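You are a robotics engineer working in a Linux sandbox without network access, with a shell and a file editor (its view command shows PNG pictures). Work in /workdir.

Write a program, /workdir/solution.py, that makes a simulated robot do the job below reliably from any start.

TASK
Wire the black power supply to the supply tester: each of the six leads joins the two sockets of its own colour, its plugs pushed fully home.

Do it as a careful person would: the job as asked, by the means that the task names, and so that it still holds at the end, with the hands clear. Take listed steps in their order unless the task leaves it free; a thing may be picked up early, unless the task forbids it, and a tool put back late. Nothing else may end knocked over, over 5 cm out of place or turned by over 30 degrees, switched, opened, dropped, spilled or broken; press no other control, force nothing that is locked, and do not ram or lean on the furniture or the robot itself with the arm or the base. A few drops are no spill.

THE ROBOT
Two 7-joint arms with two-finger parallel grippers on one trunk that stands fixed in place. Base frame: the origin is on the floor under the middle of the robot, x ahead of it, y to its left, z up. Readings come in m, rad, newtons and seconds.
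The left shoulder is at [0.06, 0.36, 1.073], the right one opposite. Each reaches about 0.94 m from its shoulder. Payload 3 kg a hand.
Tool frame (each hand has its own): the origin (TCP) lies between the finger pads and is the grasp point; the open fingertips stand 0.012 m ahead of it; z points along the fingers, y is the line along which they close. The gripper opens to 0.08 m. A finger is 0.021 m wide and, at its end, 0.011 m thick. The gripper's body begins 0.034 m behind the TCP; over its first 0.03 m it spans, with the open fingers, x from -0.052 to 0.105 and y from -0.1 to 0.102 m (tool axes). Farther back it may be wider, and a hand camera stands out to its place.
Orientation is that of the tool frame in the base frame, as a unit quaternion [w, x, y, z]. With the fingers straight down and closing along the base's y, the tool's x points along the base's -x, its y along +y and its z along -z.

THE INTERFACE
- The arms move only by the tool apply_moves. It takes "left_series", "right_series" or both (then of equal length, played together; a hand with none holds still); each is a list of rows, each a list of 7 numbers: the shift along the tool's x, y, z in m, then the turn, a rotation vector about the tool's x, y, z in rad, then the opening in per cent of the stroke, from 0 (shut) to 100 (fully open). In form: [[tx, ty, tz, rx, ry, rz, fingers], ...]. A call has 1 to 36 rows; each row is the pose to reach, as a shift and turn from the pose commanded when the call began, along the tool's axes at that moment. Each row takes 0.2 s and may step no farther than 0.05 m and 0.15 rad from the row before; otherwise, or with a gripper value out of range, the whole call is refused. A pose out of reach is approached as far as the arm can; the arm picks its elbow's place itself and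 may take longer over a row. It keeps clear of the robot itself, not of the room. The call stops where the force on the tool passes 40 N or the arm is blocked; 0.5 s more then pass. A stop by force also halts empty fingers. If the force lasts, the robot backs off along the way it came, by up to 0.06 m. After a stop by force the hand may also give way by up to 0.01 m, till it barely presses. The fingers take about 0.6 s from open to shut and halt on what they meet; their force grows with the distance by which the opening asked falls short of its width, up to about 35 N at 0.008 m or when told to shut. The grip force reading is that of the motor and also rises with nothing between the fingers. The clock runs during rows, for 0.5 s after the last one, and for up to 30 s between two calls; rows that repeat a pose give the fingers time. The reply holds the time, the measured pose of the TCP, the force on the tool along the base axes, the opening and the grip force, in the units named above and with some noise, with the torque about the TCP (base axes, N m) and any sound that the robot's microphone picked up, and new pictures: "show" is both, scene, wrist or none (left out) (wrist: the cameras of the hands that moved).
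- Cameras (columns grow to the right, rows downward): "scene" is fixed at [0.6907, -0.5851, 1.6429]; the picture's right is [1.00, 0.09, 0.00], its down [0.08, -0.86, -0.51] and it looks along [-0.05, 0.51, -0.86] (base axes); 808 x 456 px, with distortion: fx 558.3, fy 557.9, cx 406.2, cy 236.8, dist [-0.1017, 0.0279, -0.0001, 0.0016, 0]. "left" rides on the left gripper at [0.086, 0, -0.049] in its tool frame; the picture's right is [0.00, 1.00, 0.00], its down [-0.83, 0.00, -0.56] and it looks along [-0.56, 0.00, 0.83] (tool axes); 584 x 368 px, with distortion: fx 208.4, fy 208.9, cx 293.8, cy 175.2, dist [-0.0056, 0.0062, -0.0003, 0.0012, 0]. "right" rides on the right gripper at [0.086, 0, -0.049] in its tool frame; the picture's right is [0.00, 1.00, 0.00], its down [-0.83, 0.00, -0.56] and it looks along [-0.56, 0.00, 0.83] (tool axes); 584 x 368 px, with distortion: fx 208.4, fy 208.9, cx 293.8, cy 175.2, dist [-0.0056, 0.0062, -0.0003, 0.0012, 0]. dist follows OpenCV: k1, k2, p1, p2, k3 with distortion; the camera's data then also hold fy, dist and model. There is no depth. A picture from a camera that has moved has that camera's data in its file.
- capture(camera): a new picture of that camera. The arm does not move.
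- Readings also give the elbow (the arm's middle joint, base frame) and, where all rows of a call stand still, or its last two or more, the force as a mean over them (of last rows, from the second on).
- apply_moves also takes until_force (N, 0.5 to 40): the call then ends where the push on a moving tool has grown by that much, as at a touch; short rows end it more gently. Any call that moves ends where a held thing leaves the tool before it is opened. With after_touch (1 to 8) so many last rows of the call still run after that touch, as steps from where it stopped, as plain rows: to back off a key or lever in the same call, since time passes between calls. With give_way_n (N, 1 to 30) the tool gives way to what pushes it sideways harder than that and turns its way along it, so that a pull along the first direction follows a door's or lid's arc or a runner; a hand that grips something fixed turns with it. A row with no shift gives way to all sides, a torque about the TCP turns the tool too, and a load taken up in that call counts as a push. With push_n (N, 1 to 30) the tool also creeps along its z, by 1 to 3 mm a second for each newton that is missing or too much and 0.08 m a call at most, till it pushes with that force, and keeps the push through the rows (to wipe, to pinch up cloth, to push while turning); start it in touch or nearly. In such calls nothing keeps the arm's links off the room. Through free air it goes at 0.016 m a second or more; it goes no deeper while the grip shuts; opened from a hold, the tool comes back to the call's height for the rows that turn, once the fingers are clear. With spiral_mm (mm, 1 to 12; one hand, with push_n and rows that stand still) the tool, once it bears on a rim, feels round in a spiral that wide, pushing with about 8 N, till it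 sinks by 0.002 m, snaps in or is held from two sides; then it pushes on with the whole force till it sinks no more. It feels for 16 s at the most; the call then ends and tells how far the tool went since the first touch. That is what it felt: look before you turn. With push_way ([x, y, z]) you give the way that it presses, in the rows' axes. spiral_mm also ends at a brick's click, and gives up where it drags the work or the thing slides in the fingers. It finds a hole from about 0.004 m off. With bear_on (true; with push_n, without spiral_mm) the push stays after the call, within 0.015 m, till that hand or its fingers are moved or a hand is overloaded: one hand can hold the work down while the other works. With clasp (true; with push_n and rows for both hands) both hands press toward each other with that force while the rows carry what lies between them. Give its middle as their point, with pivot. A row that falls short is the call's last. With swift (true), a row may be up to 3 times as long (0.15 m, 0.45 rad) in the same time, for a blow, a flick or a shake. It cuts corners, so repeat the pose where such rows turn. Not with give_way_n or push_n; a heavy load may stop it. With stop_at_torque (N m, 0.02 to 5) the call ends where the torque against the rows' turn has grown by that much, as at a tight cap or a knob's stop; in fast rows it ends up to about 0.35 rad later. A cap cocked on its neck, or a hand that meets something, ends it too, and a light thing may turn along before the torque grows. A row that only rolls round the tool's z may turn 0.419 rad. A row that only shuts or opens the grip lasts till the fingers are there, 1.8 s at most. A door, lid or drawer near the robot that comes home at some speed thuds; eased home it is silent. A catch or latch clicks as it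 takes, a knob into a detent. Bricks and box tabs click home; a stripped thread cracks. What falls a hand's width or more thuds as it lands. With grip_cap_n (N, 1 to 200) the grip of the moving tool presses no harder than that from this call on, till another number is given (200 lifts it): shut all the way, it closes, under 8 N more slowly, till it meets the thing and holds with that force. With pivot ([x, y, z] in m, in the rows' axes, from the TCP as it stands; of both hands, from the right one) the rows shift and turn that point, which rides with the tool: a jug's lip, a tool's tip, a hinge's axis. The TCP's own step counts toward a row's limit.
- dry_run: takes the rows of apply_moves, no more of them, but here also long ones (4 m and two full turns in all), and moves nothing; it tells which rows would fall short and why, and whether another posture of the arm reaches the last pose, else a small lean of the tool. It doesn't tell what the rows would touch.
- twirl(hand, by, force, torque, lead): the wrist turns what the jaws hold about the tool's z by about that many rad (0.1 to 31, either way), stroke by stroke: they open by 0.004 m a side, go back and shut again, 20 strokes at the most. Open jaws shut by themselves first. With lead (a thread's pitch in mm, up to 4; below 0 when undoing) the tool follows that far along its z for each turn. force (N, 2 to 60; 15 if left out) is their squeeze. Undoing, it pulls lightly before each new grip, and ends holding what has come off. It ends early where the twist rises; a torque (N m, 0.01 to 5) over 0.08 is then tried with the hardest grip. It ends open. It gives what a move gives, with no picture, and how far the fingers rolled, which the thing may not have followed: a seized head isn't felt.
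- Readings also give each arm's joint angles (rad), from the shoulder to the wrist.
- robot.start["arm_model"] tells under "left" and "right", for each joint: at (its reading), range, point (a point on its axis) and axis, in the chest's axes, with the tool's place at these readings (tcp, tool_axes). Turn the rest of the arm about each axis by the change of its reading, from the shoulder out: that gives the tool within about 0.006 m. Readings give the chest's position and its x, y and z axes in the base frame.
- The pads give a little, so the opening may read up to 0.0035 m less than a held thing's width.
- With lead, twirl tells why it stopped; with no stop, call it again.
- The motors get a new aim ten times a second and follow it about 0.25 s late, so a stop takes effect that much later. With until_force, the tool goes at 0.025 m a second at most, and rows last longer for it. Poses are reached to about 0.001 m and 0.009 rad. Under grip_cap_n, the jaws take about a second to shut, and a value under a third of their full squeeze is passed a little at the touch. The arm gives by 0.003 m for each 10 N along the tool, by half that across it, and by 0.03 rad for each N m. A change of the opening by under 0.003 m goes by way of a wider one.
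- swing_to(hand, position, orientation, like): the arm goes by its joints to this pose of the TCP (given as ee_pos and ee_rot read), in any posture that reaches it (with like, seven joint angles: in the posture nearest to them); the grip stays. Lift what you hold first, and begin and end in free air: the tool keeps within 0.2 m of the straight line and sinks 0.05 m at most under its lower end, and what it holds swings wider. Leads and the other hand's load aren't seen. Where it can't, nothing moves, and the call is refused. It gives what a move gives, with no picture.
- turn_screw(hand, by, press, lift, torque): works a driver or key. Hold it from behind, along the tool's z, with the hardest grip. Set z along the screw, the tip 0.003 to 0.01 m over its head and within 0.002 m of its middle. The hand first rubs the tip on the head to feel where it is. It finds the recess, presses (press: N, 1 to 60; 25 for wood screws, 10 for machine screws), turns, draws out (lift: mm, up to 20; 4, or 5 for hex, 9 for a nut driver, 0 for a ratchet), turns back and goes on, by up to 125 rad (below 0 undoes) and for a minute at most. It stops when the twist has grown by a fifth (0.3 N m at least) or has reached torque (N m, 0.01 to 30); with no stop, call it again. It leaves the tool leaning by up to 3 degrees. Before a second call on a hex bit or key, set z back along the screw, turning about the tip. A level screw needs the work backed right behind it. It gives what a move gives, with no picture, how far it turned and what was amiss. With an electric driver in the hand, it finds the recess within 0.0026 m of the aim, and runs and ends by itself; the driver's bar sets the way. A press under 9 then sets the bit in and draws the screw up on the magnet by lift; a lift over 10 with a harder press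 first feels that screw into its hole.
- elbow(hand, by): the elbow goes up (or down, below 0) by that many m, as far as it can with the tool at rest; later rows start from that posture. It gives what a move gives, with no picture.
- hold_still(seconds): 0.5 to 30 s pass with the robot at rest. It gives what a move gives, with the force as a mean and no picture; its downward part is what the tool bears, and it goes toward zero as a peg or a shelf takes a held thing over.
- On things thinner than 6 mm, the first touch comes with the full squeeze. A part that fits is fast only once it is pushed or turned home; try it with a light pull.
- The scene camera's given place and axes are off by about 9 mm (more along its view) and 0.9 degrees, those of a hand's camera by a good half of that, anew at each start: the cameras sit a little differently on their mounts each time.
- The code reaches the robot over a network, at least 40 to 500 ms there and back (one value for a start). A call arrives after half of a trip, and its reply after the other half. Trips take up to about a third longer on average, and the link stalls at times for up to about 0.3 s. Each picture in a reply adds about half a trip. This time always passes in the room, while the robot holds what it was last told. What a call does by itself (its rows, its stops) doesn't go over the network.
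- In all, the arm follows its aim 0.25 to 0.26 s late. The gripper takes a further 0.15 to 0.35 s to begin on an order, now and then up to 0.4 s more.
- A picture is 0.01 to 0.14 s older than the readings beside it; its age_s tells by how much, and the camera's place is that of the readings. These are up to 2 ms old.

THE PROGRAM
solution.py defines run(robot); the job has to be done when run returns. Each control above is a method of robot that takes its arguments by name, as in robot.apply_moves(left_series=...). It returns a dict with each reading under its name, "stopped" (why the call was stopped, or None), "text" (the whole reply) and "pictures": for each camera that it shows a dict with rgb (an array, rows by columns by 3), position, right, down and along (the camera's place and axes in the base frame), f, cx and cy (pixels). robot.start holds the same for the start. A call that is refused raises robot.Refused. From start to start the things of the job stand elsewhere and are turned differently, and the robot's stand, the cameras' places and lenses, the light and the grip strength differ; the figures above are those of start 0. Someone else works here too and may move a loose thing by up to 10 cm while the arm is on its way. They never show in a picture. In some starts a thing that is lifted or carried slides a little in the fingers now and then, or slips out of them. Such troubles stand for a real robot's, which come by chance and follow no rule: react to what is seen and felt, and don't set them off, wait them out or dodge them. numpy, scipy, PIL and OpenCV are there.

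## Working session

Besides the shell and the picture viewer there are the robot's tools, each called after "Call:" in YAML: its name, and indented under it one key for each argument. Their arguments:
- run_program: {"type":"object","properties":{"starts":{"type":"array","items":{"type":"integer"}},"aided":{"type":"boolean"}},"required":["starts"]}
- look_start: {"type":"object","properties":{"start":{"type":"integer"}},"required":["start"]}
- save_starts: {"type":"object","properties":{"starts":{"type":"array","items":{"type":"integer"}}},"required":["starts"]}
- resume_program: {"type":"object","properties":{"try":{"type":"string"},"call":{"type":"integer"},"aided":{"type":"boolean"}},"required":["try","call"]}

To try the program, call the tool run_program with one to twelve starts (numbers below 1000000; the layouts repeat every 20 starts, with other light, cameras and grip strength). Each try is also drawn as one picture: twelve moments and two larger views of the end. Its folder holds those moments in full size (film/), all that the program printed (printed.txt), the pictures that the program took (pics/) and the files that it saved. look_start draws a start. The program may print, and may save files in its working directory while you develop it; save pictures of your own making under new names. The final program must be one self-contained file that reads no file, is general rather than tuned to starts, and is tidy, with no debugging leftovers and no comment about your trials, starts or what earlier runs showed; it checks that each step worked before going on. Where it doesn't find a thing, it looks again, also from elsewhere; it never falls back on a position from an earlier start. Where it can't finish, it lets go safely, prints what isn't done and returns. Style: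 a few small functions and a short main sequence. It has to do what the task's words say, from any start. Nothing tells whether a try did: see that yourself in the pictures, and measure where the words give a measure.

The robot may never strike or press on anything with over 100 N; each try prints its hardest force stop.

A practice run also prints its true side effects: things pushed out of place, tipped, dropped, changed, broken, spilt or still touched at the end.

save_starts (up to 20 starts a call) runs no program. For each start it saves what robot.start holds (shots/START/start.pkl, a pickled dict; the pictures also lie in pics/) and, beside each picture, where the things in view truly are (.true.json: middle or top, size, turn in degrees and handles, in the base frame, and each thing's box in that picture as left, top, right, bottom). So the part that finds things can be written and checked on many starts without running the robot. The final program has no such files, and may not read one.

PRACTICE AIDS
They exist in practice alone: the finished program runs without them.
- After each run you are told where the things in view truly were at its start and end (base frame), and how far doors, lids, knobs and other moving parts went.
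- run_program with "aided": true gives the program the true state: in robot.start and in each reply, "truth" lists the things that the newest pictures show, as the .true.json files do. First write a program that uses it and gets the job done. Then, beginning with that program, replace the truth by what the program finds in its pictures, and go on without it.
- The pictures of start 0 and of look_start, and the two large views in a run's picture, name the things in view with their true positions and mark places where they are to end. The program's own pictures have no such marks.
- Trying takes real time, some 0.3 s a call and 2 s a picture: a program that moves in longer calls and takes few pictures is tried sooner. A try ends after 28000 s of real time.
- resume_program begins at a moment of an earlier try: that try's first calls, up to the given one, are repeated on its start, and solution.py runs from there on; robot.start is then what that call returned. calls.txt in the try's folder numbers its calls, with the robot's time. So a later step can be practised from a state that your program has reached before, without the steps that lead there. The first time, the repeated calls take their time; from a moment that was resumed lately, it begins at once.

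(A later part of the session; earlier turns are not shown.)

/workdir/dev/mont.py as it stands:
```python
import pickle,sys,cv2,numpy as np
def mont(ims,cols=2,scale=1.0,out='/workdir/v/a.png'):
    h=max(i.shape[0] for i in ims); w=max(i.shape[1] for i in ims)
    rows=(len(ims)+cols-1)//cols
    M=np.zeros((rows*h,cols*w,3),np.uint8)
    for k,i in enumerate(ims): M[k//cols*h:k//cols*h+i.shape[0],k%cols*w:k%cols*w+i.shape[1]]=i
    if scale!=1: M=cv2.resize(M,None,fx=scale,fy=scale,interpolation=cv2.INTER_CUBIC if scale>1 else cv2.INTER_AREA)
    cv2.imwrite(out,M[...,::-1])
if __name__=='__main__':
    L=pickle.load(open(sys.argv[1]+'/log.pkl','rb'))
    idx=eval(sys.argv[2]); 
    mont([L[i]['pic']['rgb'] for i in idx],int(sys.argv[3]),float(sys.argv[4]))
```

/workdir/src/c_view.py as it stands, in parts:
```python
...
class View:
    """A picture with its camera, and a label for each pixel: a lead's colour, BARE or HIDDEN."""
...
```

```bash
cd /workdir; ls; ls src dev runs; cat src/a_head.py src/b_arm.py
```

```text
dev
pics
runs
shots
solution.py
src
start0
v
dev:
base.py
cam.py
e1.py
e2.py
e3.py
e4.py
hook.py
kin.py
lib.py
m1.py
m2.py
m3.py
m4.py
m5.py
mk
mont.py
t1.py
t2.py
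t3.py

runs:
002_start0
003_start0
004_start0
005_start0
005_start16

src:
a_head.py
b_arm.py
c_view.py
d_panel.py
e_plug.py
"""Wire the power supply to the supply tester with six colour-coded leads.

Poses are 4x4 matrices in the base frame. A plug, a socket and a panel have x pointing the way a
plug goes in, y to the left and z up; a plug's origin is the front of its body, so a plug that is
home has the pose of its socket. The hand holds a plug by its sides, leaning back with its camera
ahead, which keeps the palm off the panel and the camera above the device.
"""
import itertools

import cv2
import numpy as np
from scipy import fft
from scipy.optimize import least_squares
from scipy.spatial.transform import Rotation

COLOURS = ("white", "blue", "green", "red", "yellow", "purple")
HUES = dict(blue=220, green=135, red=2, yellow=48, purple=272)
MAT_TINT = np.array([0.83, 1.0, 0.95])
BARE, HIDDEN = -1, -2
BENCH_HEIGHT = 0.74  # nominal; measured from the sockets

WIDTH = dict(white=0.045, blue=0.016, green=0.016, red=0.023, yellow=0.020, purple=0.023)
NOSE_HEIGHT = dict(white=0.0085, blue=0.0085, green=0.0085, red=0.006, yellow=0.0085, purple=0.006)
BODY, NOSE, FAN, THICK = 0.024, 0.009, 0.012, 0.015
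FRAME_RIM, FRAME_HEIGHT = 0.005, 0.023

# Depth, width and height of each device, and its sockets as (y, z) on the panel.
DEVICES = dict(
    supply=dict(size=(0.14, 0.148, 0.085), sockets=dict(
        white=(0.045, 0.0255), blue=(-0.0115, 0.0255), green=(-0.0525, 0.0255),
        yellow=(0.048, 0.0655), red=(0.0, 0.0655), purple=(-0.048, 0.0655))),
    tester=dict(size=(0.16, 0.286, 0.108), sockets=dict(
        white=(0.1125, 0.0355), blue=(0.0555, 0.0355), yellow=(0.0135, 0.0355),
        red=(-0.0285, 0.0355), green=(-0.0705, 0.0355), purple=(-0.1125, 0.0355))))


class Setback(Exception):
    """A step did not work out; the caller looks again and retries."""


# ---------------------------------------------------------------- geometry

def pose(position=(0, 0, 0), turn=(0, 0, 0)):
    matrix = np.eye(4)
    matrix[:3, :3] = Rotation.from_rotvec(turn).as_matrix()
    matrix[:3, 3] = position
    return matrix


def shift(x=0.0, y=0.0, z=0.0):
    return pose((x, y, z))


def level(position, heading):
    return pose(position, (0, 0, heading))


def heading_of(matrix):
    return np.arctan2(matrix[1, 0], matrix[0, 0])


def vector_of(matrix):
    return np.r_[matrix[:3, 3], Rotation.from_matrix(matrix[:3, :3]).as_rotvec()]


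def nudged(matrix, step):
    return matrix @ pose(step[:3], step[3:6])


def between(a, b):
    return np.linalg.inv(a) @ b


def carry(matrix, points):
    return np.asarray(points, float) @ matrix[:3, :3].T + matrix[:3, 3]


def grid(*axes):
    return np.array(list(itertools.product(*axes)), float)


def lean(tilt, sideways=0.0):
    """The tool pointing down with its camera ahead, leaning back by tilt (degrees)."""
    turn = Rotation.from_euler("XYX", (sideways, -tilt, 180), degrees=True)
    return pose(turn=turn.as_rotvec())


def path(start, end, stride, turn):
    """Evenly spaced poses after start, up to end, at most stride (m) and turn (rad) apart."""
    step = vector_of(between(start, end))
    count = max(1, int(np.ceil(max(np.linalg.norm(step[:3]) / stride, np.linalg.norm(step[3:]) / turn))))
    return [nudged(start, step * k / count) for k in range(1, count + 1)]


# ---------------------------------------------------------------- arms

class Chain:
    """Kinematics of one arm, solved for many poses at once."""

    def __init__(self, start, side):
        model, chest = start["arm_model"][side], np.array(start["chest position"])
        self.zero, self.limits = np.array(model["at"]), np.array(model["range"])
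        self.points, self.axes = np.array(model["point"]) + chest, np.array(model["axis"])
        self.tip, self.tool = np.array(model["tcp"]) + chest, np.array(model["tool_axes"]).T

    def forward(self, joints):
        """Tool position and axes, and the points and axes of the joints, for rows of angles."""
        turn, offset = np.tile(np.eye(3), (len(joints), 1, 1)), np.zeros((len(joints), 3))
        points, axes = [], []
        for point, axis, angle in zip(self.points, self.axes, (joints - self.zero).T):
            points.append(turn @ point + offset)
            axes.append(turn @ axis)
            turn = turn @ Rotation.from_rotvec(np.outer(angle, axis)).as_matrix()
            offset = points[-1] - turn @ point
        return turn @ self.tip + offset, turn @ self.tool, np.stack(points, 1), np.stack(axes, 1)

    def solve(self, goals, joints, rounds=40):
        """Joint angles for each goal, and the room (rad) they leave; below 0 if out of reach."""
        low, high = self.limits.T
        for k in range(rounds):
            tip, tool, points, axes = self.forward(joints)
            twist = Rotation.from_matrix(goals[:, :3, :3] @ tool.transpose(0, 2, 1)).as_rotvec()
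            error = np.c_[goals[:, :3, 3] - tip, 0.3 * twist]
            columns = np.concatenate([np.cross(axes, tip[:, None] - points), 0.3 * axes], 2)
            jacobian = columns.transpose(0, 2, 1)
            inverse = columns @ np.linalg.inv(jacobian @ columns + 1e-4 * np.eye(6))
            ease = 0.2 * (np.exp((low - joints) / 0.25) - np.exp((joints - high) / 0.25))
            ease[:, 2] -= 0.04 * joints[:, 2]
            ease *= k < rounds - 5
            step = ease + (inverse @ (error[..., None] - jacobian @ ease[..., None]))[..., 0]
            step /= np.maximum(1, np.abs(step).max(1, keepdims=True) / 0.3)
            joints = np.clip(joints + step, low, high)
        room = np.minimum(joints - low, high - joints).min(1)
        room = np.minimum(room, joints[:, 3] - 0.5)
        room = np.minimum(room, 1.4 - np.abs(joints[:, 2]))
        return joints, np.where(np.linalg.norm(error, axis=1) < 0.001, room, -1.0)

    def postures(self, goals):
        """Solutions for each goal from each way of twisting the wrist: (goals, ways, ...)."""
        seeds = np.array([[0, 0.7, 0, 1.8, roll, 0.7, spin] for roll, spin in
                          ((-1, -1), (1, -1), (-1, -2.9), (1, 1.4))])
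        joints, room = self.solve(np.repeat(goals, len(seeds), 0), np.tile(seeds, (len(goals), 1)))
        return joints.reshape(len(goals), -1, 7), room.reshape(len(goals), -1)

    def follow(self, joints, poses):
        """Where rows of angles end up along a chain of poses, and the least room on the way."""
        least = np.full(len(joints), np.inf)
        for start, end in zip(poses, poses[1:]):
            for goal in path(start, end, 0.1, 0.3):
                joints, room = self.solve(np.tile(goal, (len(joints), 1, 1)), joints, 12)
                least = np.minimum(least, room)
        return joints, least


class Arm:
    """One arm with its gripper and camera."""

    def __init__(self, robot, side):
        self.robot, self.side, self.reply = robot, side, robot.start
        self.chain = Chain(robot.start, side)
        self.aim, self.opening = self.pose, 0.08
        self.mount = np.zeros(6)
        self.calibrated = False

    def reading(self, name):
        return np.array(self.reply[f"{self.side}_{name}"], float)

    @property
    def pose(self):
        turn = Rotation.from_quat(np.roll(self.reading("ee_rot"), -1))
        return pose(self.reading("ee_pos"), turn.as_rotvec())

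    def rows(self, poses):
        fingers = float(np.clip(self.opening / 0.0008, 0, 100))
        return {f"{self.side}_series": [[*vector_of(between(self.aim, p)).tolist(), fingers] for p in poses]}

    def move(self, *goals, stride=0.04, rest=0, **options):
        """Go through the goals in straight lines; tells whether the last one was commanded."""
        poses = []
        for start, end in zip((self.aim,) + goals, goals):
            poses += path(start, end, stride, min(0.14, 5 * stride + 0.02))
        poses += poses[-1:] * rest
        for first in range(0, len(poses), 36):
            part = poses[first:first + 36]
            self.reply = self.robot.apply_moves(**self.rows(part), **options)
            if self.reply["stopped"] or "push_n" in options:
                self.aim = self.pose
                return False
            self.aim = part[-1]
        return True

    def go(self, *goals, **options):
        if not self.move(*goals, **options):
            raise Setback(f"the {self.side} arm was stopped: {self.reply['stopped']}")

    def settle(self, goal, tolerance=0.0004):
        """Trim away what the joints' friction leaves between the tool and its goal."""
        for _ in range(3):
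            error = between(self.pose, goal)
            if np.linalg.norm(error[:3, 3]) < tolerance or np.linalg.norm(error[:3, 3]) > 0.008:
                break
            self.go(self.aim @ error, rest=1)

    def grip(self, opening):
        self.opening = opening
        self.move(self.aim, rest=2)
        return float(self.reading("width"))

    def swing(self, goal, joints):
        turn = np.roll(Rotation.from_matrix(goal[:3, :3]).as_quat(), 1)
        try:
            self.reply = self.robot.swing_to(hand=self.side, position=goal[:3, 3].tolist(),
                                             orientation=turn.tolist(), like=joints.tolist())
        except self.robot.Refused as refusal:
            raise Setback(f"the {self.side} arm cannot swing there: {refusal}")
        self.aim = self.pose if self.reply["stopped"] else goal

    def look(self):
        self.go(self.aim, show="wrist")
        return View(self.reply["pictures"][self.side], self.mount, self.pose, self.reading("width"))
```

```bash
cd /workdir; cat src/c_view.py src/d_panel.py
```

```text
# ---------------------------------------------------------------- pictures

def sample(image, pixels, outside=0):
    maps = np.asarray(pixels, np.float32).reshape(-1, np.shape(pixels)[-2], 2)
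    mode = cv2.INTER_LINEAR if image.dtype == np.float32 else cv2.INTER_NEAREST
    values = cv2.remap(image, maps, None, mode, borderValue=outside)
    return values.reshape(np.shape(pixels)[:-1] + image.shape[2:])


def paint(image, outlines, value=1):
    """Fill the convex hull of each set of pixel positions."""
    for points in outlines:
        hull = cv2.convexHull(np.round(np.clip(points, -3000, 3000) * 16).astype(np.int32))
        cv2.fillConvexPoly(image, hull, value, shift=4)
    return image


def grown(mask, radius):
    size = 2 * int(round(radius)) + 1
    return cv2.dilate(mask.astype(np.uint8), cv2.getStructuringElement(cv2.MORPH_ELLIPSE, (size, size))) > 0


def finger_parts(width):
    """Convex pieces of the two fingers, in the tool frame."""
    parts = []
    for side in (1, -1):
        tip = grid((-0.0105, 0.0105), side * (width / 2 + np.array([0, 0.0145])), (-0.011, 0.012))
        knee = grid((-0.0105, 0.0105), side * (width / 2 + np.array([0.003, 0.027])), (-0.045, -0.024))
        parts += [tip, np.r_[tip[tip[:, 2] < 0], knee]]
    return parts


class View:
    """A picture with its camera, and a label for each pixel: a lead's colour, BARE or HIDDEN."""

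    def __init__(self, picture, mount=np.zeros(6), tool=None, width=0.08):
        self.picture, self.mount, self.tool, self.width = picture, mount, tool, float(width)
        axes = Rotation.from_matrix(np.column_stack([picture[k] for k in ("right", "down", "along")]))
        self.nominal = pose(picture["position"], axes.as_rotvec())
        self.matrix = np.array([[picture["f"], 0, picture["cx"]], [0, picture["fy"], picture["cy"]], [0, 0, 1]])
        self.classify()

    @property
    def camera(self):
        return nudged(self.nominal, self.mount)

    def project(self, points, mount=None):
        camera = self.camera if mount is None else nudged(self.nominal, mount)
        local = (np.asarray(points, float) - camera[:3, 3]) @ camera[:3, :3]
        x, y = (np.clip(local[..., k] / np.maximum(local[..., 2], 1e-4), -2.5, 2.5) for k in (0, 1))
        k1, k2, p1, p2, k3 = self.picture["dist"]
        r = x * x + y * y
        scale = 1 + r * (k1 + r * (k2 + r * k3))
        bent = np.stack([x * scale + 2 * p1 * x * y + p2 * (r + 2 * x * x),
                         y * scale + 2 * p2 * x * y + p1 * (r + 2 * y * y)], -1)
        return bent * self.matrix.diagonal()[:2] + self.matrix[:2, 2]

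    def ground(self, pixels, height):
        """Where the rays through the pixels meet a level plane."""
        flat = cv2.undistortPoints(np.asarray(pixels, float).reshape(-1, 1, 2), self.matrix,
                                   np.array(self.picture["dist"], float)).reshape(-1, 2)
        camera = self.camera
        rays = np.c_[flat, np.ones(len(flat))] @ camera[:3, :3].T
        return camera[:3, 3] + rays * (height - camera[2, 3]) / np.minimum(rays[:, 2:], -1e-3)

    def scale(self, point):
        """Pixels per metre at a point."""
        return self.matrix[0, 0] / max(0.02, between(self.camera, pose(point))[2, 3])

    def gripper_mask(self):
        mask = np.zeros(self.picture["rgb"].shape[:2], np.uint8)
        if self.tool is not None:
            palm = grid((-0.02, 0.018), (-0.102, 0.102), (-0.036, -0.05))
            paint(mask, [self.project(carry(self.tool, part)) for part in finger_parts(self.width) + [palm]])
            mask[int(self.project(carry(self.tool, (0.018, 0, -0.05)))[1]):] = 1
        return mask > 0

    def classify(self):
        """Balance the colours on the grey-green mat, then label the pixels by hue."""
        rgb = cv2.GaussianBlur(self.picture["rgb"].astype(np.float32), (0, 0), 0.6) + 1
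        hidden = self.gripper_mask()
        hue, saturation, value = cv2.split(cv2.cvtColor(rgb, cv2.COLOR_RGB2HSV))
        redness = rgb[..., 0] / rgb[..., 1]
        dull = (saturation < 0.3) & (value > 50) & ~hidden & (rgb[..., 2] < 1.08 * rgb[..., 1])
        floor = np.percentile(redness[dull], 8) if dull.any() else 1
        mat = dull & (redness < floor + 0.05)
        self.rgb = rgb / (np.median(rgb[mat], 0) / MAT_TINT if mat.any() else 128).astype(np.float32)
        hue, saturation, value = cv2.split(cv2.cvtColor(self.rgb, cv2.COLOR_RGB2HSV))
        neutral = (self.rgb[..., 0] > 0.915 * self.rgb[..., 1]) & (saturation < 0.25) & (value > 0.6)
        self.labels = np.full(hue.shape, BARE, np.int16)
        self.labels[grown(~grown(~neutral, 1), 1)] = COLOURS.index("white")
        for colour, middle in HUES.items():
            near = np.abs((hue - middle + 180) % 360 - 180) < (16 if colour in ("red", "yellow") else 26)
            self.labels[near & (saturation > 0.38) & (value > 0.25)] = COLOURS.index(colour)
        self.labels[hidden] = HIDDEN

    def mask(self, colour):
        return self.labels == COLOURS.index(colour)

    def edges(self, colour, points, outward, reach):
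        """Where a colour ends along each outward direction (px from the point), and if it does."""
        steps = np.arange(-reach - 2, reach + 2.25, 0.5)
        pixels = points[:, None] + steps[:, None] * outward[:, None]
        labels = sample(self.labels, pixels, HIDDEN)
        inside = (labels == COLOURS.index(colour)).astype(float)
        count = len(steps) - 8
        drop = sum(inside[:, k:k + count] - inside[:, 8 - k:8 - k + count] for k in range(4)) / 4
        best = np.argmax(drop - 0.25 * np.abs(steps[4:-4]) / reach, 1)
        window = best[:, None] + np.arange(9)
        rgb = np.take_along_axis(sample(self.rgb, pixels), window[..., None], 1)
        contrast = rgb[:, :2].mean(1) - rgb[:, -2:].mean(1)
        fall = np.maximum(-np.diff(np.einsum("nkc,nc->nk", rgb, contrast), axis=1), 1e-9) ** 2
        offset = (fall * (steps[window[:, 1:]] - 0.25)).sum(1) / fall.sum(1)
        seen = (np.take_along_axis(labels, window, 1) != HIDDEN).all(1)
        return offset, seen & (drop[np.arange(len(best)), best] > 0.7), seen


class Outline:
    """Model points on a colour's border, matched to the edges that a picture shows there."""

    def __init__(self, view, colour, placed, points, outward, reach):
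        self.view, pixels = view, view.project(carry(placed, points))
        offset, found, seen = view.edges(colour, pixels, outward, reach)
        self.points, self.outward, self.seen = points[found], outward[found], seen.sum()
        self.targets = (pixels + offset[:, None] * outward)[found]

    def misfit(self, placed, mount=None):
        return ((self.targets - self.view.project(carry(placed, self.points), mount)) * self.outward).sum(1)


def fit(residuals, spread):
    """Parameters, expected within spread of zero, that minimise the residuals (px) robustly."""
    def cost(x):
        r = residuals(x * spread)
        return np.r_[np.sign(r) * np.sqrt(np.log1p((r / 0.5) ** 2)), x]
    return least_squares(cost, np.zeros(len(spread)), method="lm", diff_step=1e-4, max_nfev=30 * len(spread)).x * spread


def normals(view, points, along, middle):
    """Unit directions in the picture across edges through the points, away from middle."""
    pixels = view.project(points)
    tangent = view.project(points + 0.001 * along) - pixels
    across = tangent[:, ::-1] * (1, -1) / (np.linalg.norm(tangent, axis=1, keepdims=True) + 1e-9)
    return across * np.sign(((pixels - view.project(middle)) * across).sum(1, keepdims=True))


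# ---------------------------------------------------------------- sockets

def socket_on(device, colour):
    return shift(0, *DEVICES[device]["sockets"][colour])


def frame_points(device, colour, inset=0.0):
    """Points round a socket's coloured frame in the panel's frame, with the edges' directions."""
    half = (WIDTH[colour] / 2 + FRAME_RIM - inset, FRAME_HEIGHT / 2 - inset)
    across = grid((0,), np.linspace(-0.8, 0.8, 6) * half[0], (half[1], -half[1]))
    upright = grid((0,), (half[0], -half[0]), np.linspace(-0.75, 0.75, 4) * half[1])
    along = np.repeat([(0, 1, 0), (0, 0, 1)], (len(across), len(upright)), 0)
    return carry(socket_on(device, colour), np.r_[across, upright]), along


def search_panel(view, device, height):
    """The best guess at a panel from blobs of its colours, and how well its frames match (0 to 1)."""
    spots = []
    for colour in HUES:
        _, _, stats, middles = cv2.connectedComponentsWithStats(view.mask(colour).astype(np.uint8))
        blobs = middles[1:][(stats[1:, 4] > 8) & (stats[1:, 4] < 5000)]
        y, z = DEVICES[device]["sockets"][colour]
        spots += [(*p[:2], y) for p in (view.ground(blobs, height + z) if len(blobs) else ())]
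    if not spots:
        return None, 0.0
    turns = np.radians(np.arange(0, 360, 2.0))
    x, y, side = (np.repeat(column, len(turns)) for column in np.transpose(spots))
    turns = np.tile(turns, len(spots))
    left = np.c_[-np.sin(turns), np.cos(turns), 0 * turns]
    origins = np.c_[x, y, 0 * x + height] - side[:, None] * left
    facing = np.cross(left, view.camera[:3, 3] - origins)[:, 2] > 0.02
    origins, left, turns = origins[facing], left[facing], turns[facing]
    score = np.zeros(len(turns))
    for colour in HUES:
        points = np.r_[frame_points(device, colour, 0.003)[0][::2], frame_points(device, colour, -0.008)[0][::3]]
        world = origins[:, None] + points[:, 1, None] * left[:, None] + points[:, 2, None] * (0, 0, 1)
        mask = cv2.GaussianBlur(view.mask(colour).astype(np.float32), (0, 0), 1)
        hits = np.concatenate([sample(mask, part) for part in np.array_split(view.project(world), 1 + len(turns) // 30000)])
        score += np.minimum(0.7, hits[:, :10].mean(1) - hits[:, 10:].mean(1)) / (0.7 * len(HUES))
    best = np.argmax(score)
    return level(origins[best], turns[best]), score[best]


def panel_outlines(view, device, panel, filled, reach):
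    """The frames' borders in a picture; of a filled socket only the part above its plug."""
    outlines = []
    eye = between(panel, view.camera)[:3, 3]
    for colour, (y, z) in DEVICES[device]["sockets"].items():
        sight = eye - (0, y, z)
        if -sight[0] < 0.22 * np.linalg.norm(sight):
            continue
        points, along = frame_points(device, colour)
        keep = points[:, 2] > (z + THICK / 2 if (device, colour) in filled else -1)
        outward = normals(view, carry(panel, points[keep]), along[keep] @ panel[:3, :3].T, carry(panel, (0, y, z)))
        outlines.append(Outline(view, colour, panel, points[keep], outward, reach))
    return outlines


def moved_panel(panel, step):
    return panel @ level((step[0], step[1], 0), step[2])


def fit_panel(view, device, panel, filled):
    """A panel's pose refined on one picture, and the number of border points that agree."""
    for reach in (6, 3, 2):
        outlines = panel_outlines(view, device, panel, filled, reach)
        if sum(len(o.points) for o in outlines) < 8:
            return panel, 0
        step = fit(lambda s: np.concatenate([o.misfit(moved_panel(panel, s)) - s[3] for o in outlines]),
                   np.array([0.005, 0.005, 0.01, 0.2]))
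        panel = moved_panel(panel, step)
    return panel, sum(int((np.abs(o.misfit(panel)) < 0.8).sum()) for o in outlines)


def fit_mount(views, panels, filled, free_height):
    """Adjust a hand camera's mount and both panels to all views; returns the panels and the error (px)."""
    mount, names = views[0].mount, list(panels)
    own = {(k, name): fit_panel(view, name, panels[name], filled)[0] for k, view in enumerate(views) for name in names}
    spread = np.r_[[0.005] * 3, [0.008] * 3, 0.003 if free_height else 1e-5, 0.2, [0.01, 0.01, 0.03] * len(names)]
    for reach in (4, 4, 2, 2):
        outlines = [(name, outline) for k, view in enumerate(views) for name in names
                    for outline in panel_outlines(view, name, own.pop((k, name), panels[name]), filled, reach)]

        def placed(step):
            return {name: shift(z=step[6]) @ moved_panel(panels[name], step[8 + 3 * k:]) for k, name in enumerate(names)}

        def residuals(step):
            moved = placed(step)
            return np.concatenate([[]] + [o.misfit(moved[name], mount + step[:6]) - step[7] for name, o in outlines])

        step = fit(residuals, spread)
        errors = np.abs(residuals(step))
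        panels = placed(step)
        mount += step[:6]
    return panels, np.median(errors) if len(errors) > 150 else np.inf
```

```bash
cd /workdir; cat src/e_plug.py; cat dev/hook.py dev/lib.py dev/mk dev/e4.py
```

```text
# ---------------------------------------------------------------- plugs

def plug_parts(colour):
    """Corners of a plug's body, nose, fan of wires and first stretch of cable."""
    half, nose, cable = WIDTH[colour] / 2, NOSE_HEIGHT[colour] / 2, (-0.0025, 0.0025)
    fan = grid((-BODY,), (0.003 - half, half - 0.003), (-nose / 2, nose / 2))
    return [grid((-BODY, 0), (-half, half), (-THICK / 2, THICK / 2)),
            grid((0, NOSE), (0.002 - half, half - 0.002), (-nose, nose)),
            np.r_[fan, grid((-BODY - FAN,), cable, cable)],
            grid((-BODY - FAN, -BODY - FAN - 0.014), cable, cable)]


def silhouette(view, colour, plug, parts=slice(None)):
    return paint(np.zeros(view.labels.shape, np.uint8),
                 [view.project(carry(plug, part)) for part in plug_parts(colour)[parts]]) > 0


class Matcher:
    """Compares the bench round a spot with a plug lying there at any heading, on a 1 mm grid."""

    SIZE, SLACK = 144, 24
    HEADINGS = np.radians(np.arange(0, 360, 5))

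    def __init__(self, view, colour, spot):
        self.colour, self.spot = COLOURS.index(colour), spot
        x, y = np.meshgrid(*[(np.arange(self.SIZE) - self.SIZE // 2) / 1000] * 2)
        self.pixels = view.project(spot + np.dstack([x, y, 0 * x]))
        eye, parts, templates = view.camera[:3, 3] - spot, plug_parts(colour), []
        blank = np.zeros(x.shape, np.uint8)
        for heading in self.HEADINGS:
            placed = level((0, 0, 0), heading) @ shift(BODY / 2)
            flat = [(eye[:2] + (p[:, :2] - eye[:2]) * eye[2] / (eye[2] - p[:, 2:])) * 1000 + self.SIZE // 2
                    for p in (carry(placed, part) for part in parts)]
            inside, nose, cable = (paint(blank.copy(), shapes) for shapes in (flat, flat[1:2], flat[3:]))
            surround = grown(inside, 3) & (inside == 0) & ~grown(cable, 4)
            inside += nose + cable
            templates.append((0.6 * inside / inside.sum(), 0.4 * surround / surround.sum()))
        self.spectra = np.conj(fft.rfft2(np.float32(templates)))

    def best(self, labels):
        """The score (1 is a perfect match) and the pose of the best match."""
        patch = sample(labels, self.pixels, HIDDEN)
        own = np.float32(patch == self.colour)
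        evidence = fft.rfft2(np.float32([own - (patch == BARE), (patch != HIDDEN) - 2 * own]))
        scores = fft.irfft2((self.spectra * evidence).sum(1))
        offsets = np.arange(-self.SLACK, self.SLACK + 1)
        scores = scores[:, offsets][:, :, offsets]
        k, row, column = np.unravel_index(np.argmax(scores), scores.shape)
        middle = self.spot + np.array([offsets[column], offsets[row], 0]) / 1000
        return scores.max(), level(middle, self.HEADINGS[k]) @ shift(BODY / 2)


def find_plugs(view, colour, height, ignore, count):
    """Up to count plugs of a colour that lie on the bench, as (score, pose), outside the ignored pixels."""
    labels = np.where(ignore, HIDDEN, view.labels).astype(np.int16)
    own = np.float32(labels == COLOURS.index(colour))
    size = view.scale((*view.camera[:2, 3], height)) * min(WIDTH[colour], 0.03)
    blobs = cv2.GaussianBlur(own, (0, 0), 0.3 * size)
    blobs -= 0.7 * cv2.GaussianBlur(np.float32(view.mask(colour)), (0, 0), 1.2 * size)
    matchers, found = [], []
    while len(matchers) < count + 3 and blobs.max() > 0.22:
        at = cv2.minMaxLoc(blobs)[3]
        cv2.circle(blobs, at, int(size), 0, -1)
        matchers.append(Matcher(view, colour, view.ground([at], height + THICK / 2)[0]))
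    while matchers and len(found) < count:
        score, plug = max((matcher.best(labels) for matcher in matchers), key=lambda match: match[0])
        if score < 0.5:
            break
        found.append((score, plug))
        labels[grown(silhouette(view, colour, plug), 1)] = HIDDEN
    return found


def plug_outline(view, colour, plug, others, reach):
    """The border of a plug's body and nose, where no other part of that colour adjoins it."""
    parts, points, outward = plug_parts(colour), [], []
    for k, corners in enumerate(parts[:2]):
        rest = others | silhouette(view, colour, plug, slice(1 - k, 2 - k)) | silhouette(view, colour, plug, slice(2, 4))
        hull = corners[cv2.convexHull(view.project(carry(plug, corners)).astype(np.float32), returnPoints=False)[:, 0]]
        for a, b in zip(hull, np.roll(hull, 1, 0)):
            length = np.linalg.norm(b - a)
            edge = a + np.arange(0.0012, length - 0.001, 0.0012)[:, None] * (b - a) / length
            across = normals(view, carry(plug, edge), plug[:3, :3] @ (b - a) / length, carry(plug, corners.mean(0)))
            clear = sample(rest.astype(np.uint8), view.project(carry(plug, edge)) + 2 * across) == 0
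            points.append(edge[clear])
            outward.append(across[clear])
    return Outline(view, colour, plug, np.concatenate(points), np.concatenate(outward), reach)


def fit_plug(view, colour, plug, spread, others=False, reaches=(5, 3, 2)):
    """A plug's pose refined on its border, and the share of the border that agrees."""
    step = np.zeros(6)
    for reach in reaches:
        outline = plug_outline(view, colour, nudged(plug, step), others, reach)
        if len(outline.points) < 12:
            return plug, 0.0
        step = fit(lambda s: outline.misfit(nudged(plug, s)), np.array(spread))
    return nudged(plug, step), (np.abs(outline.misfit(nudged(plug, step))) < 1).sum() / max(outline.seen, 25)



# ================================================================ DEV HOOKS
import pickle as _pickle, time as _time, traceback as _tb
LOG = []
NOW = {}
_View_init = View.__init__
def _init(self, picture, mount=np.zeros(6), tool=None, width=0.08):
    _View_init(self, picture, mount, tool, width)
    self.index = len(LOG)
    LOG.append(dict(pic=picture, mount=mount, tool=tool, width=width, truth=NOW.get('truth'), tag='>'.join(f.name for f in _tb.extract_stack()[-5:-1]), time=NOW.get('time'), call=NOW.get('n')))
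View.__init__ = _init
def note(*a):
    print('[%s %.0f v%d]' % (NOW.get('n'), NOW.get('time', 0), len(LOG) - 1), *[np.round(x, 4) if isinstance(x, (np.ndarray, float)) else x for x in a])
class Spy:
    def __init__(self, robot):
        self.r, self.start, self.Refused = robot, robot.start, robot.Refused
        NOW.update(n=0, time=robot.start['time'], truth=robot.start.get('truth'))
    def __getattr__(self, name):
        def call(**kw):
            r = getattr(self.r, name)(**kw)
            NOW['n'] += 1
            NOW['time'] = r.get('time', NOW['time'])
            if r.get('truth'): NOW['truth'] = r['truth']
            if name != 'dry_run' and (r.get('stopped') or r.get('heard')):
                note('  ', name, r.get('heard'), str(r.get('stopped'))[:110], [l[:80] for l in r['text'].split('\n') if 'first touch' in l])
            return r
        return call
_run = run
def run(robot):
    t = _time.process_time()
    try:
        _run(Spy(robot))
    except Exception:
        print(_tb.format_exc())
    finally:
        note('cpu', _time.process_time() - t)
        for e in LOG:
            e['pic'] = dict(e['pic'], rgb=cv2.imencode('.png', e['pic']['rgb'])[1])
        _pickle.dump(LOG, open('log.pkl', 'wb'))
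import glob,sys,pickle,json,time
sys.path.insert(0,'/workdir/dev')
from mont import mont
exec(compile(''.join(open(f).read() for f in sorted(glob.glob('/workdir/src/[a-z]_*.py'))),'sol','exec'))
PAL=np.array([[255,255,255],[40,90,255],[0,200,0],[255,0,0],[255,220,0],[170,50,220],[90,40,40],[30,30,30]],np.uint8)
def labimg(v): return PAL[v.labels]
def start(i): return pickle.load(open(f'/workdir/shots/{i}/start.pkl','rb'))
def rpose(r,h):
    return pose(r[h+'_ee_pos'],Rotation.from_quat(np.roll(r[h+'_ee_rot'],-1)).as_rotvec())
#!/bin/bash
cd /workdir; cat src/[a-z]_*.py "$@" dev/hook.py > solution.py
def run(robot):
    arms={s:Arm(robot,s) for s in ('left','right')}
    views=[View(robot.start['pictures'][s],a.mount,a.pose) for s,a in arms.items()]
    P={d:max((search_panel(v,d,0.74) for v in views),key=lambda m:m[1])[0] for d in DEVICES}
    T=P['tester']; note(vector_of(T))
    park={'left':(0.25,0.5,1.15),'right':(0.35,-0.55,1.15)}
    for side,other in (('left','right'),('right','left')):
        a,b=arms[side],arms[other]
        g=b.pose.copy(); g[:3,3]=park[other]; b.move(g); note('parked',other,b.pose[:3,3],b.reading('joint angles'))
        V=[]
        y0=0.16 if side=='left' else 0.05
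        for x,y,z,h,t in [(-0.17,y0,0.22,0,30),(-0.16,y0+0.05,0.13,-20,45),(-0.16,y0-0.05,0.13,20,45),(-0.15,y0,0.10,0,55),(-0.16,y0-0.12,0.2,0,30)]:
            goal=T@level((x,y,z),np.radians(h))@lean(t)
            q,room=a.chain.postures(goal[None]); k=np.argmax(room[0]); note(side,room[0],q[0,k].round(1))
            if room[0,k]<0: continue
            qf,least=a.chain.follow(a.reading('joint angles')[None],[a.pose,goal]); note('follow',least,qf[0].round(1))
            r=robot.dry_run(**a.rows([goal])); note({k:v for k,v in r.items()})
            try:
                if least[0]>0.1: a.go(goal,rest=1)
                else: a.swing(goal,q[0,k])
            except Setback as e: note(e); continue
            V.append(a.look()); note('at',vector_of(between(goal,a.pose)),a.reading('joint angles').round(1))
        P2={d:max((search_panel(v,d,0.74) for v in V),key=lambda m:m[1])[0] for d in DEVICES}
        P2,e=fit_mount(V,P2,set(),True); note(side,'mount',a.mount,e,[vector_of(p).round(4) for p in P2.values()])
        a.move(shift(z=0.1)@a.aim)
```

```bash
cd /workdir; ls runs/005_start0 runs/005_start16 runs/004_start0; cat runs/005_start0/printed.txt | cut -c1-200 | head -60; cat dev/mont.py; cat dev/t3.py
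```

```text
runs/004_start0:
calls.txt
film
film.png
log.pkl
pics
printed.txt
solution.py

runs/005_start0:
calls.txt
film
film.png
log.pkl
pics
printed.txt
solution.py

runs/005_start16:
calls.txt
film
film.png
log.pkl
pics
printed.txt
solution.py
[0 0 v1] [ 0.7764 -0.0793  0.74    0.      0.      0.8029]
[1 2 v1] parked right [ 0.3485 -0.5486  1.1476] [-0.185 -0.724 -0.312  2.501 -0.208  1.344 -0.377]
[1 2 v1] left [ 1.1848  1.197   1.1892 -1.    ] [ 0.9  0.5 -0.1  1.7 -0.6  1.1 -1.2]
[1 2 v1] follow [0.8208] [ 0.7  0.5  0.2  1.7 -0.7  1.1 -1.1]
[2 2 v1] {'stopped': None, 'text': 'every row is in reach', 'every row is in reach': '', 'truth': [{'name': 'white lead', 'centre': [0.411, 0.011, 0.744], 'corners': [[0.514, 0.043, 0.747], [0.474, 0.
[4 9 v2] at [-0.0004  0.0003 -0.0001  0.0025 -0.     -0.0025] [ 0.6  0.5  0.3  1.7 -0.8  1.2 -1.1]
[4 9 v2] left [ 1.0128  0.9939  1.0107 -1.    ] [ 0.7  0.5  0.1  2.  -1.2  0.9 -0.9]
[4 9 v2] follow [1.0134] [ 0.7  0.5  0.2  2.  -1.2  0.9 -0.9]
[5 9 v2] {'stopped': None, 'text': 'every row is in reach', 'every row is in reach': '', 'truth': [{'name': 'white lead', 'centre': [0.411, 0.011, 0.744], 'corners': [[0.514, 0.043, 0.747], [0.474, 0.
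[7 13 v3] at [ 0.0007  0.0008 -0.0011  0.0011 -0.0017 -0.0021] [ 0.7  0.5  0.2  2.  -1.3  0.9 -0.9]
[7 13 v3] left [ 0.528   0.5434  0.5339 -1.    ] [ 1.   1.  -0.1  1.  -0.6  1.5 -0.9]
[7 13 v3] follow [0.5274] [ 0.9  1.   0.1  1.  -0.8  1.6 -0.9]
[8 13 v3] {'stopped': None, 'text': 'every row is in reach', 'every row is in reach': '', 'truth': [{'name': 'white lead', 'centre': [0.411, 0.011, 0.744], 'corners': [[0.514, 0.043, 0.747], [0.474, 0
[10 17 v4] at [ 0.001   0.0007  0.0001 -0.0024 -0.0014 -0.0005] [ 0.8  1.   0.2  1.  -0.8  1.6 -0.8]
[10 17 v4] left [ 0.9231  0.9114  0.927  -1.    ] [ 0.9  0.8  0.   1.6 -1.   1.3 -0.8]
[10 17 v4] follow [0.8321] [ 0.9  0.8  0.1  1.6 -1.1  1.3 -0.8]
[11 17 v4] {'stopped': None, 'text': 'every row is in reach', 'every row is in reach': '', 'truth': [{'name': 'white lead', 'centre': [0.411, 0.011, 0.744], 'corners': [[0.514, 0.043, 0.747], [0.474, 
[13 21 v5] at [ 0.0007 -0.0026  0.0004 -0.003  -0.0013  0.0001] [ 0.8  0.8  0.1  1.6 -1.1  1.3 -0.8]
[13 21 v5] left [ 0.42    0.4341  0.4262 -1.    ] [ 0.9  1.  -0.1  0.9 -0.5  1.3 -1.3]
[13 21 v5] follow [0.4161] [ 0.7  1.   0.2  0.9 -0.7  1.4 -1.3]
[14 21 v5] {'stopped': None, 'text': 'every row is in reach', 'every row is in reach': '', 'truth': [{'name': 'white lead', 'centre': [0.411, 0.011, 0.744], 'corners': [[0.514, 0.043, 0.747], [0.474, 
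[16 25 v6] at [ 0.0015  0.0003  0.0025  0.0003 -0.0006 -0.0012] [ 0.7  1.   0.3  0.9 -0.8  1.4 -1.3]
[16 25 v6] left mount [ 0.001   0.0048 -0.0074  0.0057  0.0051  0.0139] 0.1835 [array([0.5999, 0.097 , 0.7412, 0.    , 0.    , 0.8049]), array([ 0.7852, -0.0747,  0.7412,  0.    ,  0.    ,  0.8099])]
[18 41 v6] parked left [0.2511 0.5003 1.1497] [ 0.154 -1.662 -0.346  2.948 -0.756  1.499 -2.295]
[18 41 v6] right [0.1695 0.1945 0.1967 0.1872] [-1.   0.6  1.2  2.3 -0.7  0.3 -3.2]
[18 41 v6] follow [0.1031] [0.2 0.2 0.2 2.3 0.8 0.3 2. ]
[19 41 v6] {'stopped': None, 'text': 'every row is in reach', 'every row is in reach': '', 'truth': [{'name': 'white lead', 'centre': [0.411, 0.011, 0.744], 'corners': [[0.514, 0.043, 0.747], [0.474, 
[21 47 v7] at [ 0.0003  0.0005 -0.0005  0.0007 -0.0008 -0.0029] [0.1 0.2 0.3 2.3 0.7 0.3 2. ]
[21 47 v7] right [ 0.2699  0.2357 -1.      0.2544] [-0.4  0.6  0.8  2.1 -2.6  0.2 -0.9]
[21 47 v7] follow [0.0967] [ 0.8  0.4 -0.3  2.1  2.8  0.2  0.5]
[22 47 v7] {'stopped': None, 'text': 'every row is in reach', 'every row is in reach': '', 'truth': [{'name': 'white lead', 'centre': [0.411, 0.011, 0.744], 'corners': [[0.514, 0.043, 0.747], [0.474, 
[24 55 v8] at [-0.0002 -0.0001 -0.0002 -0.0012  0.0023  0.0011] [-0.4  0.5  0.8  2.2 -2.6  0.2 -0.9]
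[24 55 v8] right [-1.      0.9757  0.0551  0.9735] [ 0.2  0.5 -0.   2.1  1.4  0.6  0.9]
[24 55 v8] follow [-1.] [-0.4  0.9  0.5  1.5 -2.5 -0.6 -1.8]
[25 55 v8] {'stopped': None, 'text': 'every row is in reach', 'every row is in reach': '', 'truth': [{'name': 'white lead', 'centre': [0.411, 0.011, 0.744], 'corners': [[0.514, 0.043, 0.747], [0.474, 
[27 64 v9] at [-0.0004 -0.0002 -0.0001  0.0002 -0.0002 -0.0024] [0.2 0.5 0.  2.1 1.4 0.6 0.9]
[27 64 v9] right [ 0.3074  0.5746 -1.      0.5738] [0.2 0.5 0.1 2.1 2.3 0.5 0.4]
[27 64 v9] follow [0.5759] [0.2 0.5 0.1 2.1 2.3 0.5 0.4]
[28 64 v9] {'stopped': None, 'text': 'every row is in reach', 'every row is in reach': '', 'truth': [{'name': 'white lead', 'centre': [0.411, 0.011, 0.744], 'corners': [[0.514, 0.043, 0.747], [0.474, 
[30 67 v10] at [ 0.0005  0.0011 -0.0019  0.0002 -0.0026 -0.0003] [0.2 0.5 0.1 2.1 2.3 0.5 0.5]
[30 67 v10] right [0.2429 0.346  0.2588 0.3272] [ 0.5  0.4 -0.3  2.   1.   0.5  1.7]
[30 67 v10] follow [0.2928] [ 0.3  0.4 -0.1  2.   0.9  0.5  1.8]
[31 67 v10] {'stopped': None, 'text': 'every row is in reach', 'every row is in reach': '', 'truth': [{'name': 'white lead', 'centre': [0.411, 0.011, 0.744], 'corners': [[0.514, 0.043, 0.747], [0.474,
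[33 71 v11] at [ 0.0002 -0.0003 -0.0014 -0.0014 -0.0034  0.0011] [ 0.3  0.4 -0.2  2.   0.9  0.5  1.8]
[33 71 v11] right mount [ 0.0054  0.0061 -0.009   0.0026 -0.0094 -0.0045] 0.1577 [array([0.6016, 0.0969, 0.7392, 0.    , 0.    , 0.8028]), array([ 0.7865, -0.0755,  0.7392,  0.    ,  0.    ,  0.8071])
[34 80 v11] cpu 17.4814
import pickle,sys,cv2,numpy as np
def mont(ims,cols=2,scale=1.0,out='/workdir/v/a.png'):
    h=max(i.shape[0] for i in ims); w=max(i.shape[1] for i in ims)
    rows=(len(ims)+cols-1)//cols
    M=np.zeros((rows*h,cols*w,3),np.uint8)
    for k,i in enumerate(ims): M[k//cols*h:k//cols*h+i.shape[0],k%cols*w:k%cols*w+i.shape[1]]=i
    if scale!=1: M=cv2.resize(M,None,fx=scale,fy=scale,interpolation=cv2.INTER_CUBIC if scale>1 else cv2.INTER_AREA)
    cv2.imwrite(out,M[...,::-1])
if __name__=='__main__':
    L=pickle.load(open(sys.argv[1]+'/log.pkl','rb'))
    idx=eval(sys.argv[2]); 
    mont([L[i]['pic']['rgb'] for i in idx],int(sys.argv[3]),float(sys.argv[4]))
from lib import *
import cProfile,pstats
L=pickle.load(open('/workdir/runs/003_start0/log.pkl','rb')); i=0
v=View(L[i]['pic'],tool=rpose(L[i]['read'],'left'),width=L[i]['read']['left_width'])
ign=np.zeros(v.labels.shape,bool); ign[:120]=True
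def f():
    F=find_plugs(v,'blue',0.74,ign,2); fit_plug(v,'blue',F[0][1],[0.003,0.003,0.001,0.04,0.04,0.1])
cProfile.run('f()','/tmp/p'); pstats.Stats('/tmp/p').sort_stats('tottime').print_stats(6)
```

View /workdir/start0/pics/000_scene.png

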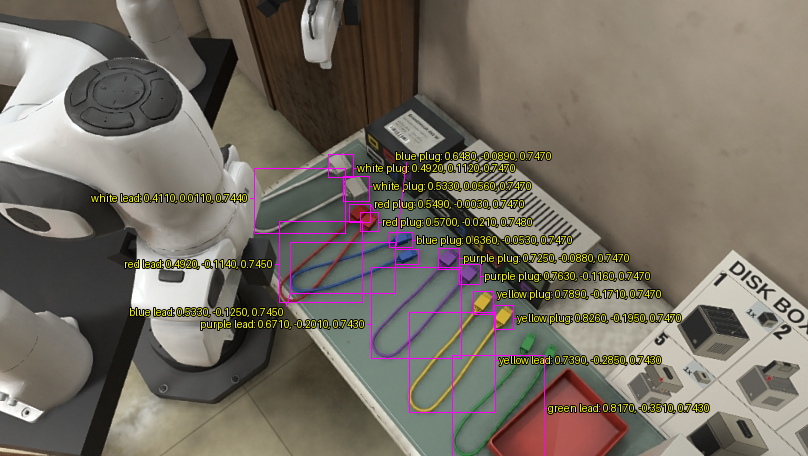

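```bash
cd /workdir; cat >> dev/lib.py <<'E'
def loadlog(run):
    L=pickle.load(open(f'/workdir/runs/{run}/log.pkl','rb'))
    for e in L: e['pic']=dict(e['pic'],rgb=cv2.imdecode(e['pic']['rgb'],1))
    return L
def view_of(e,mount=None): return View(e['pic'],e['mount'] if mount is None else mount,e['tool'],e['width'])
E
cat > dev/t4.py <<'E'
from lib import *
L=loadlog('005_start0')
print([t for t in L[2]['truth'] if 'plug' in t['name']][:2])
print([t for t in L[2]['truth'] if 'lead' in t['name']][:1])
mont([L[i]['pic']['rgb'] for i in (2,3,5,7,9,11)],2,1.3)
E
python3 dev/t4.py
```

```text
[{'name': 'white plug', 'centre': [0.492, 0.112, 0.747], 'size': [0.045, 0.015, 0.043], 'yaw': -54.0, 'tilt': 90, 'foot_top_z': [0.74, 0.755]}, {'name': 'white plug', 'centre': [0.533, 0.056, 0.747], 'size': [0.045, 0.015, 0.043], 'yaw': -54.0, 'tilt': 90, 'foot_top_z': [0.74, 0.755]}]
[{'name': 'white lead', 'centre': [0.411, 0.011, 0.744], 'corners': [[0.514, 0.043, 0.747], [0.474, 0.099, 0.747], [0.333, -0.018, 0.743], [0.367, -0.056, 0.743]], 'top_z': 0.748}]
```

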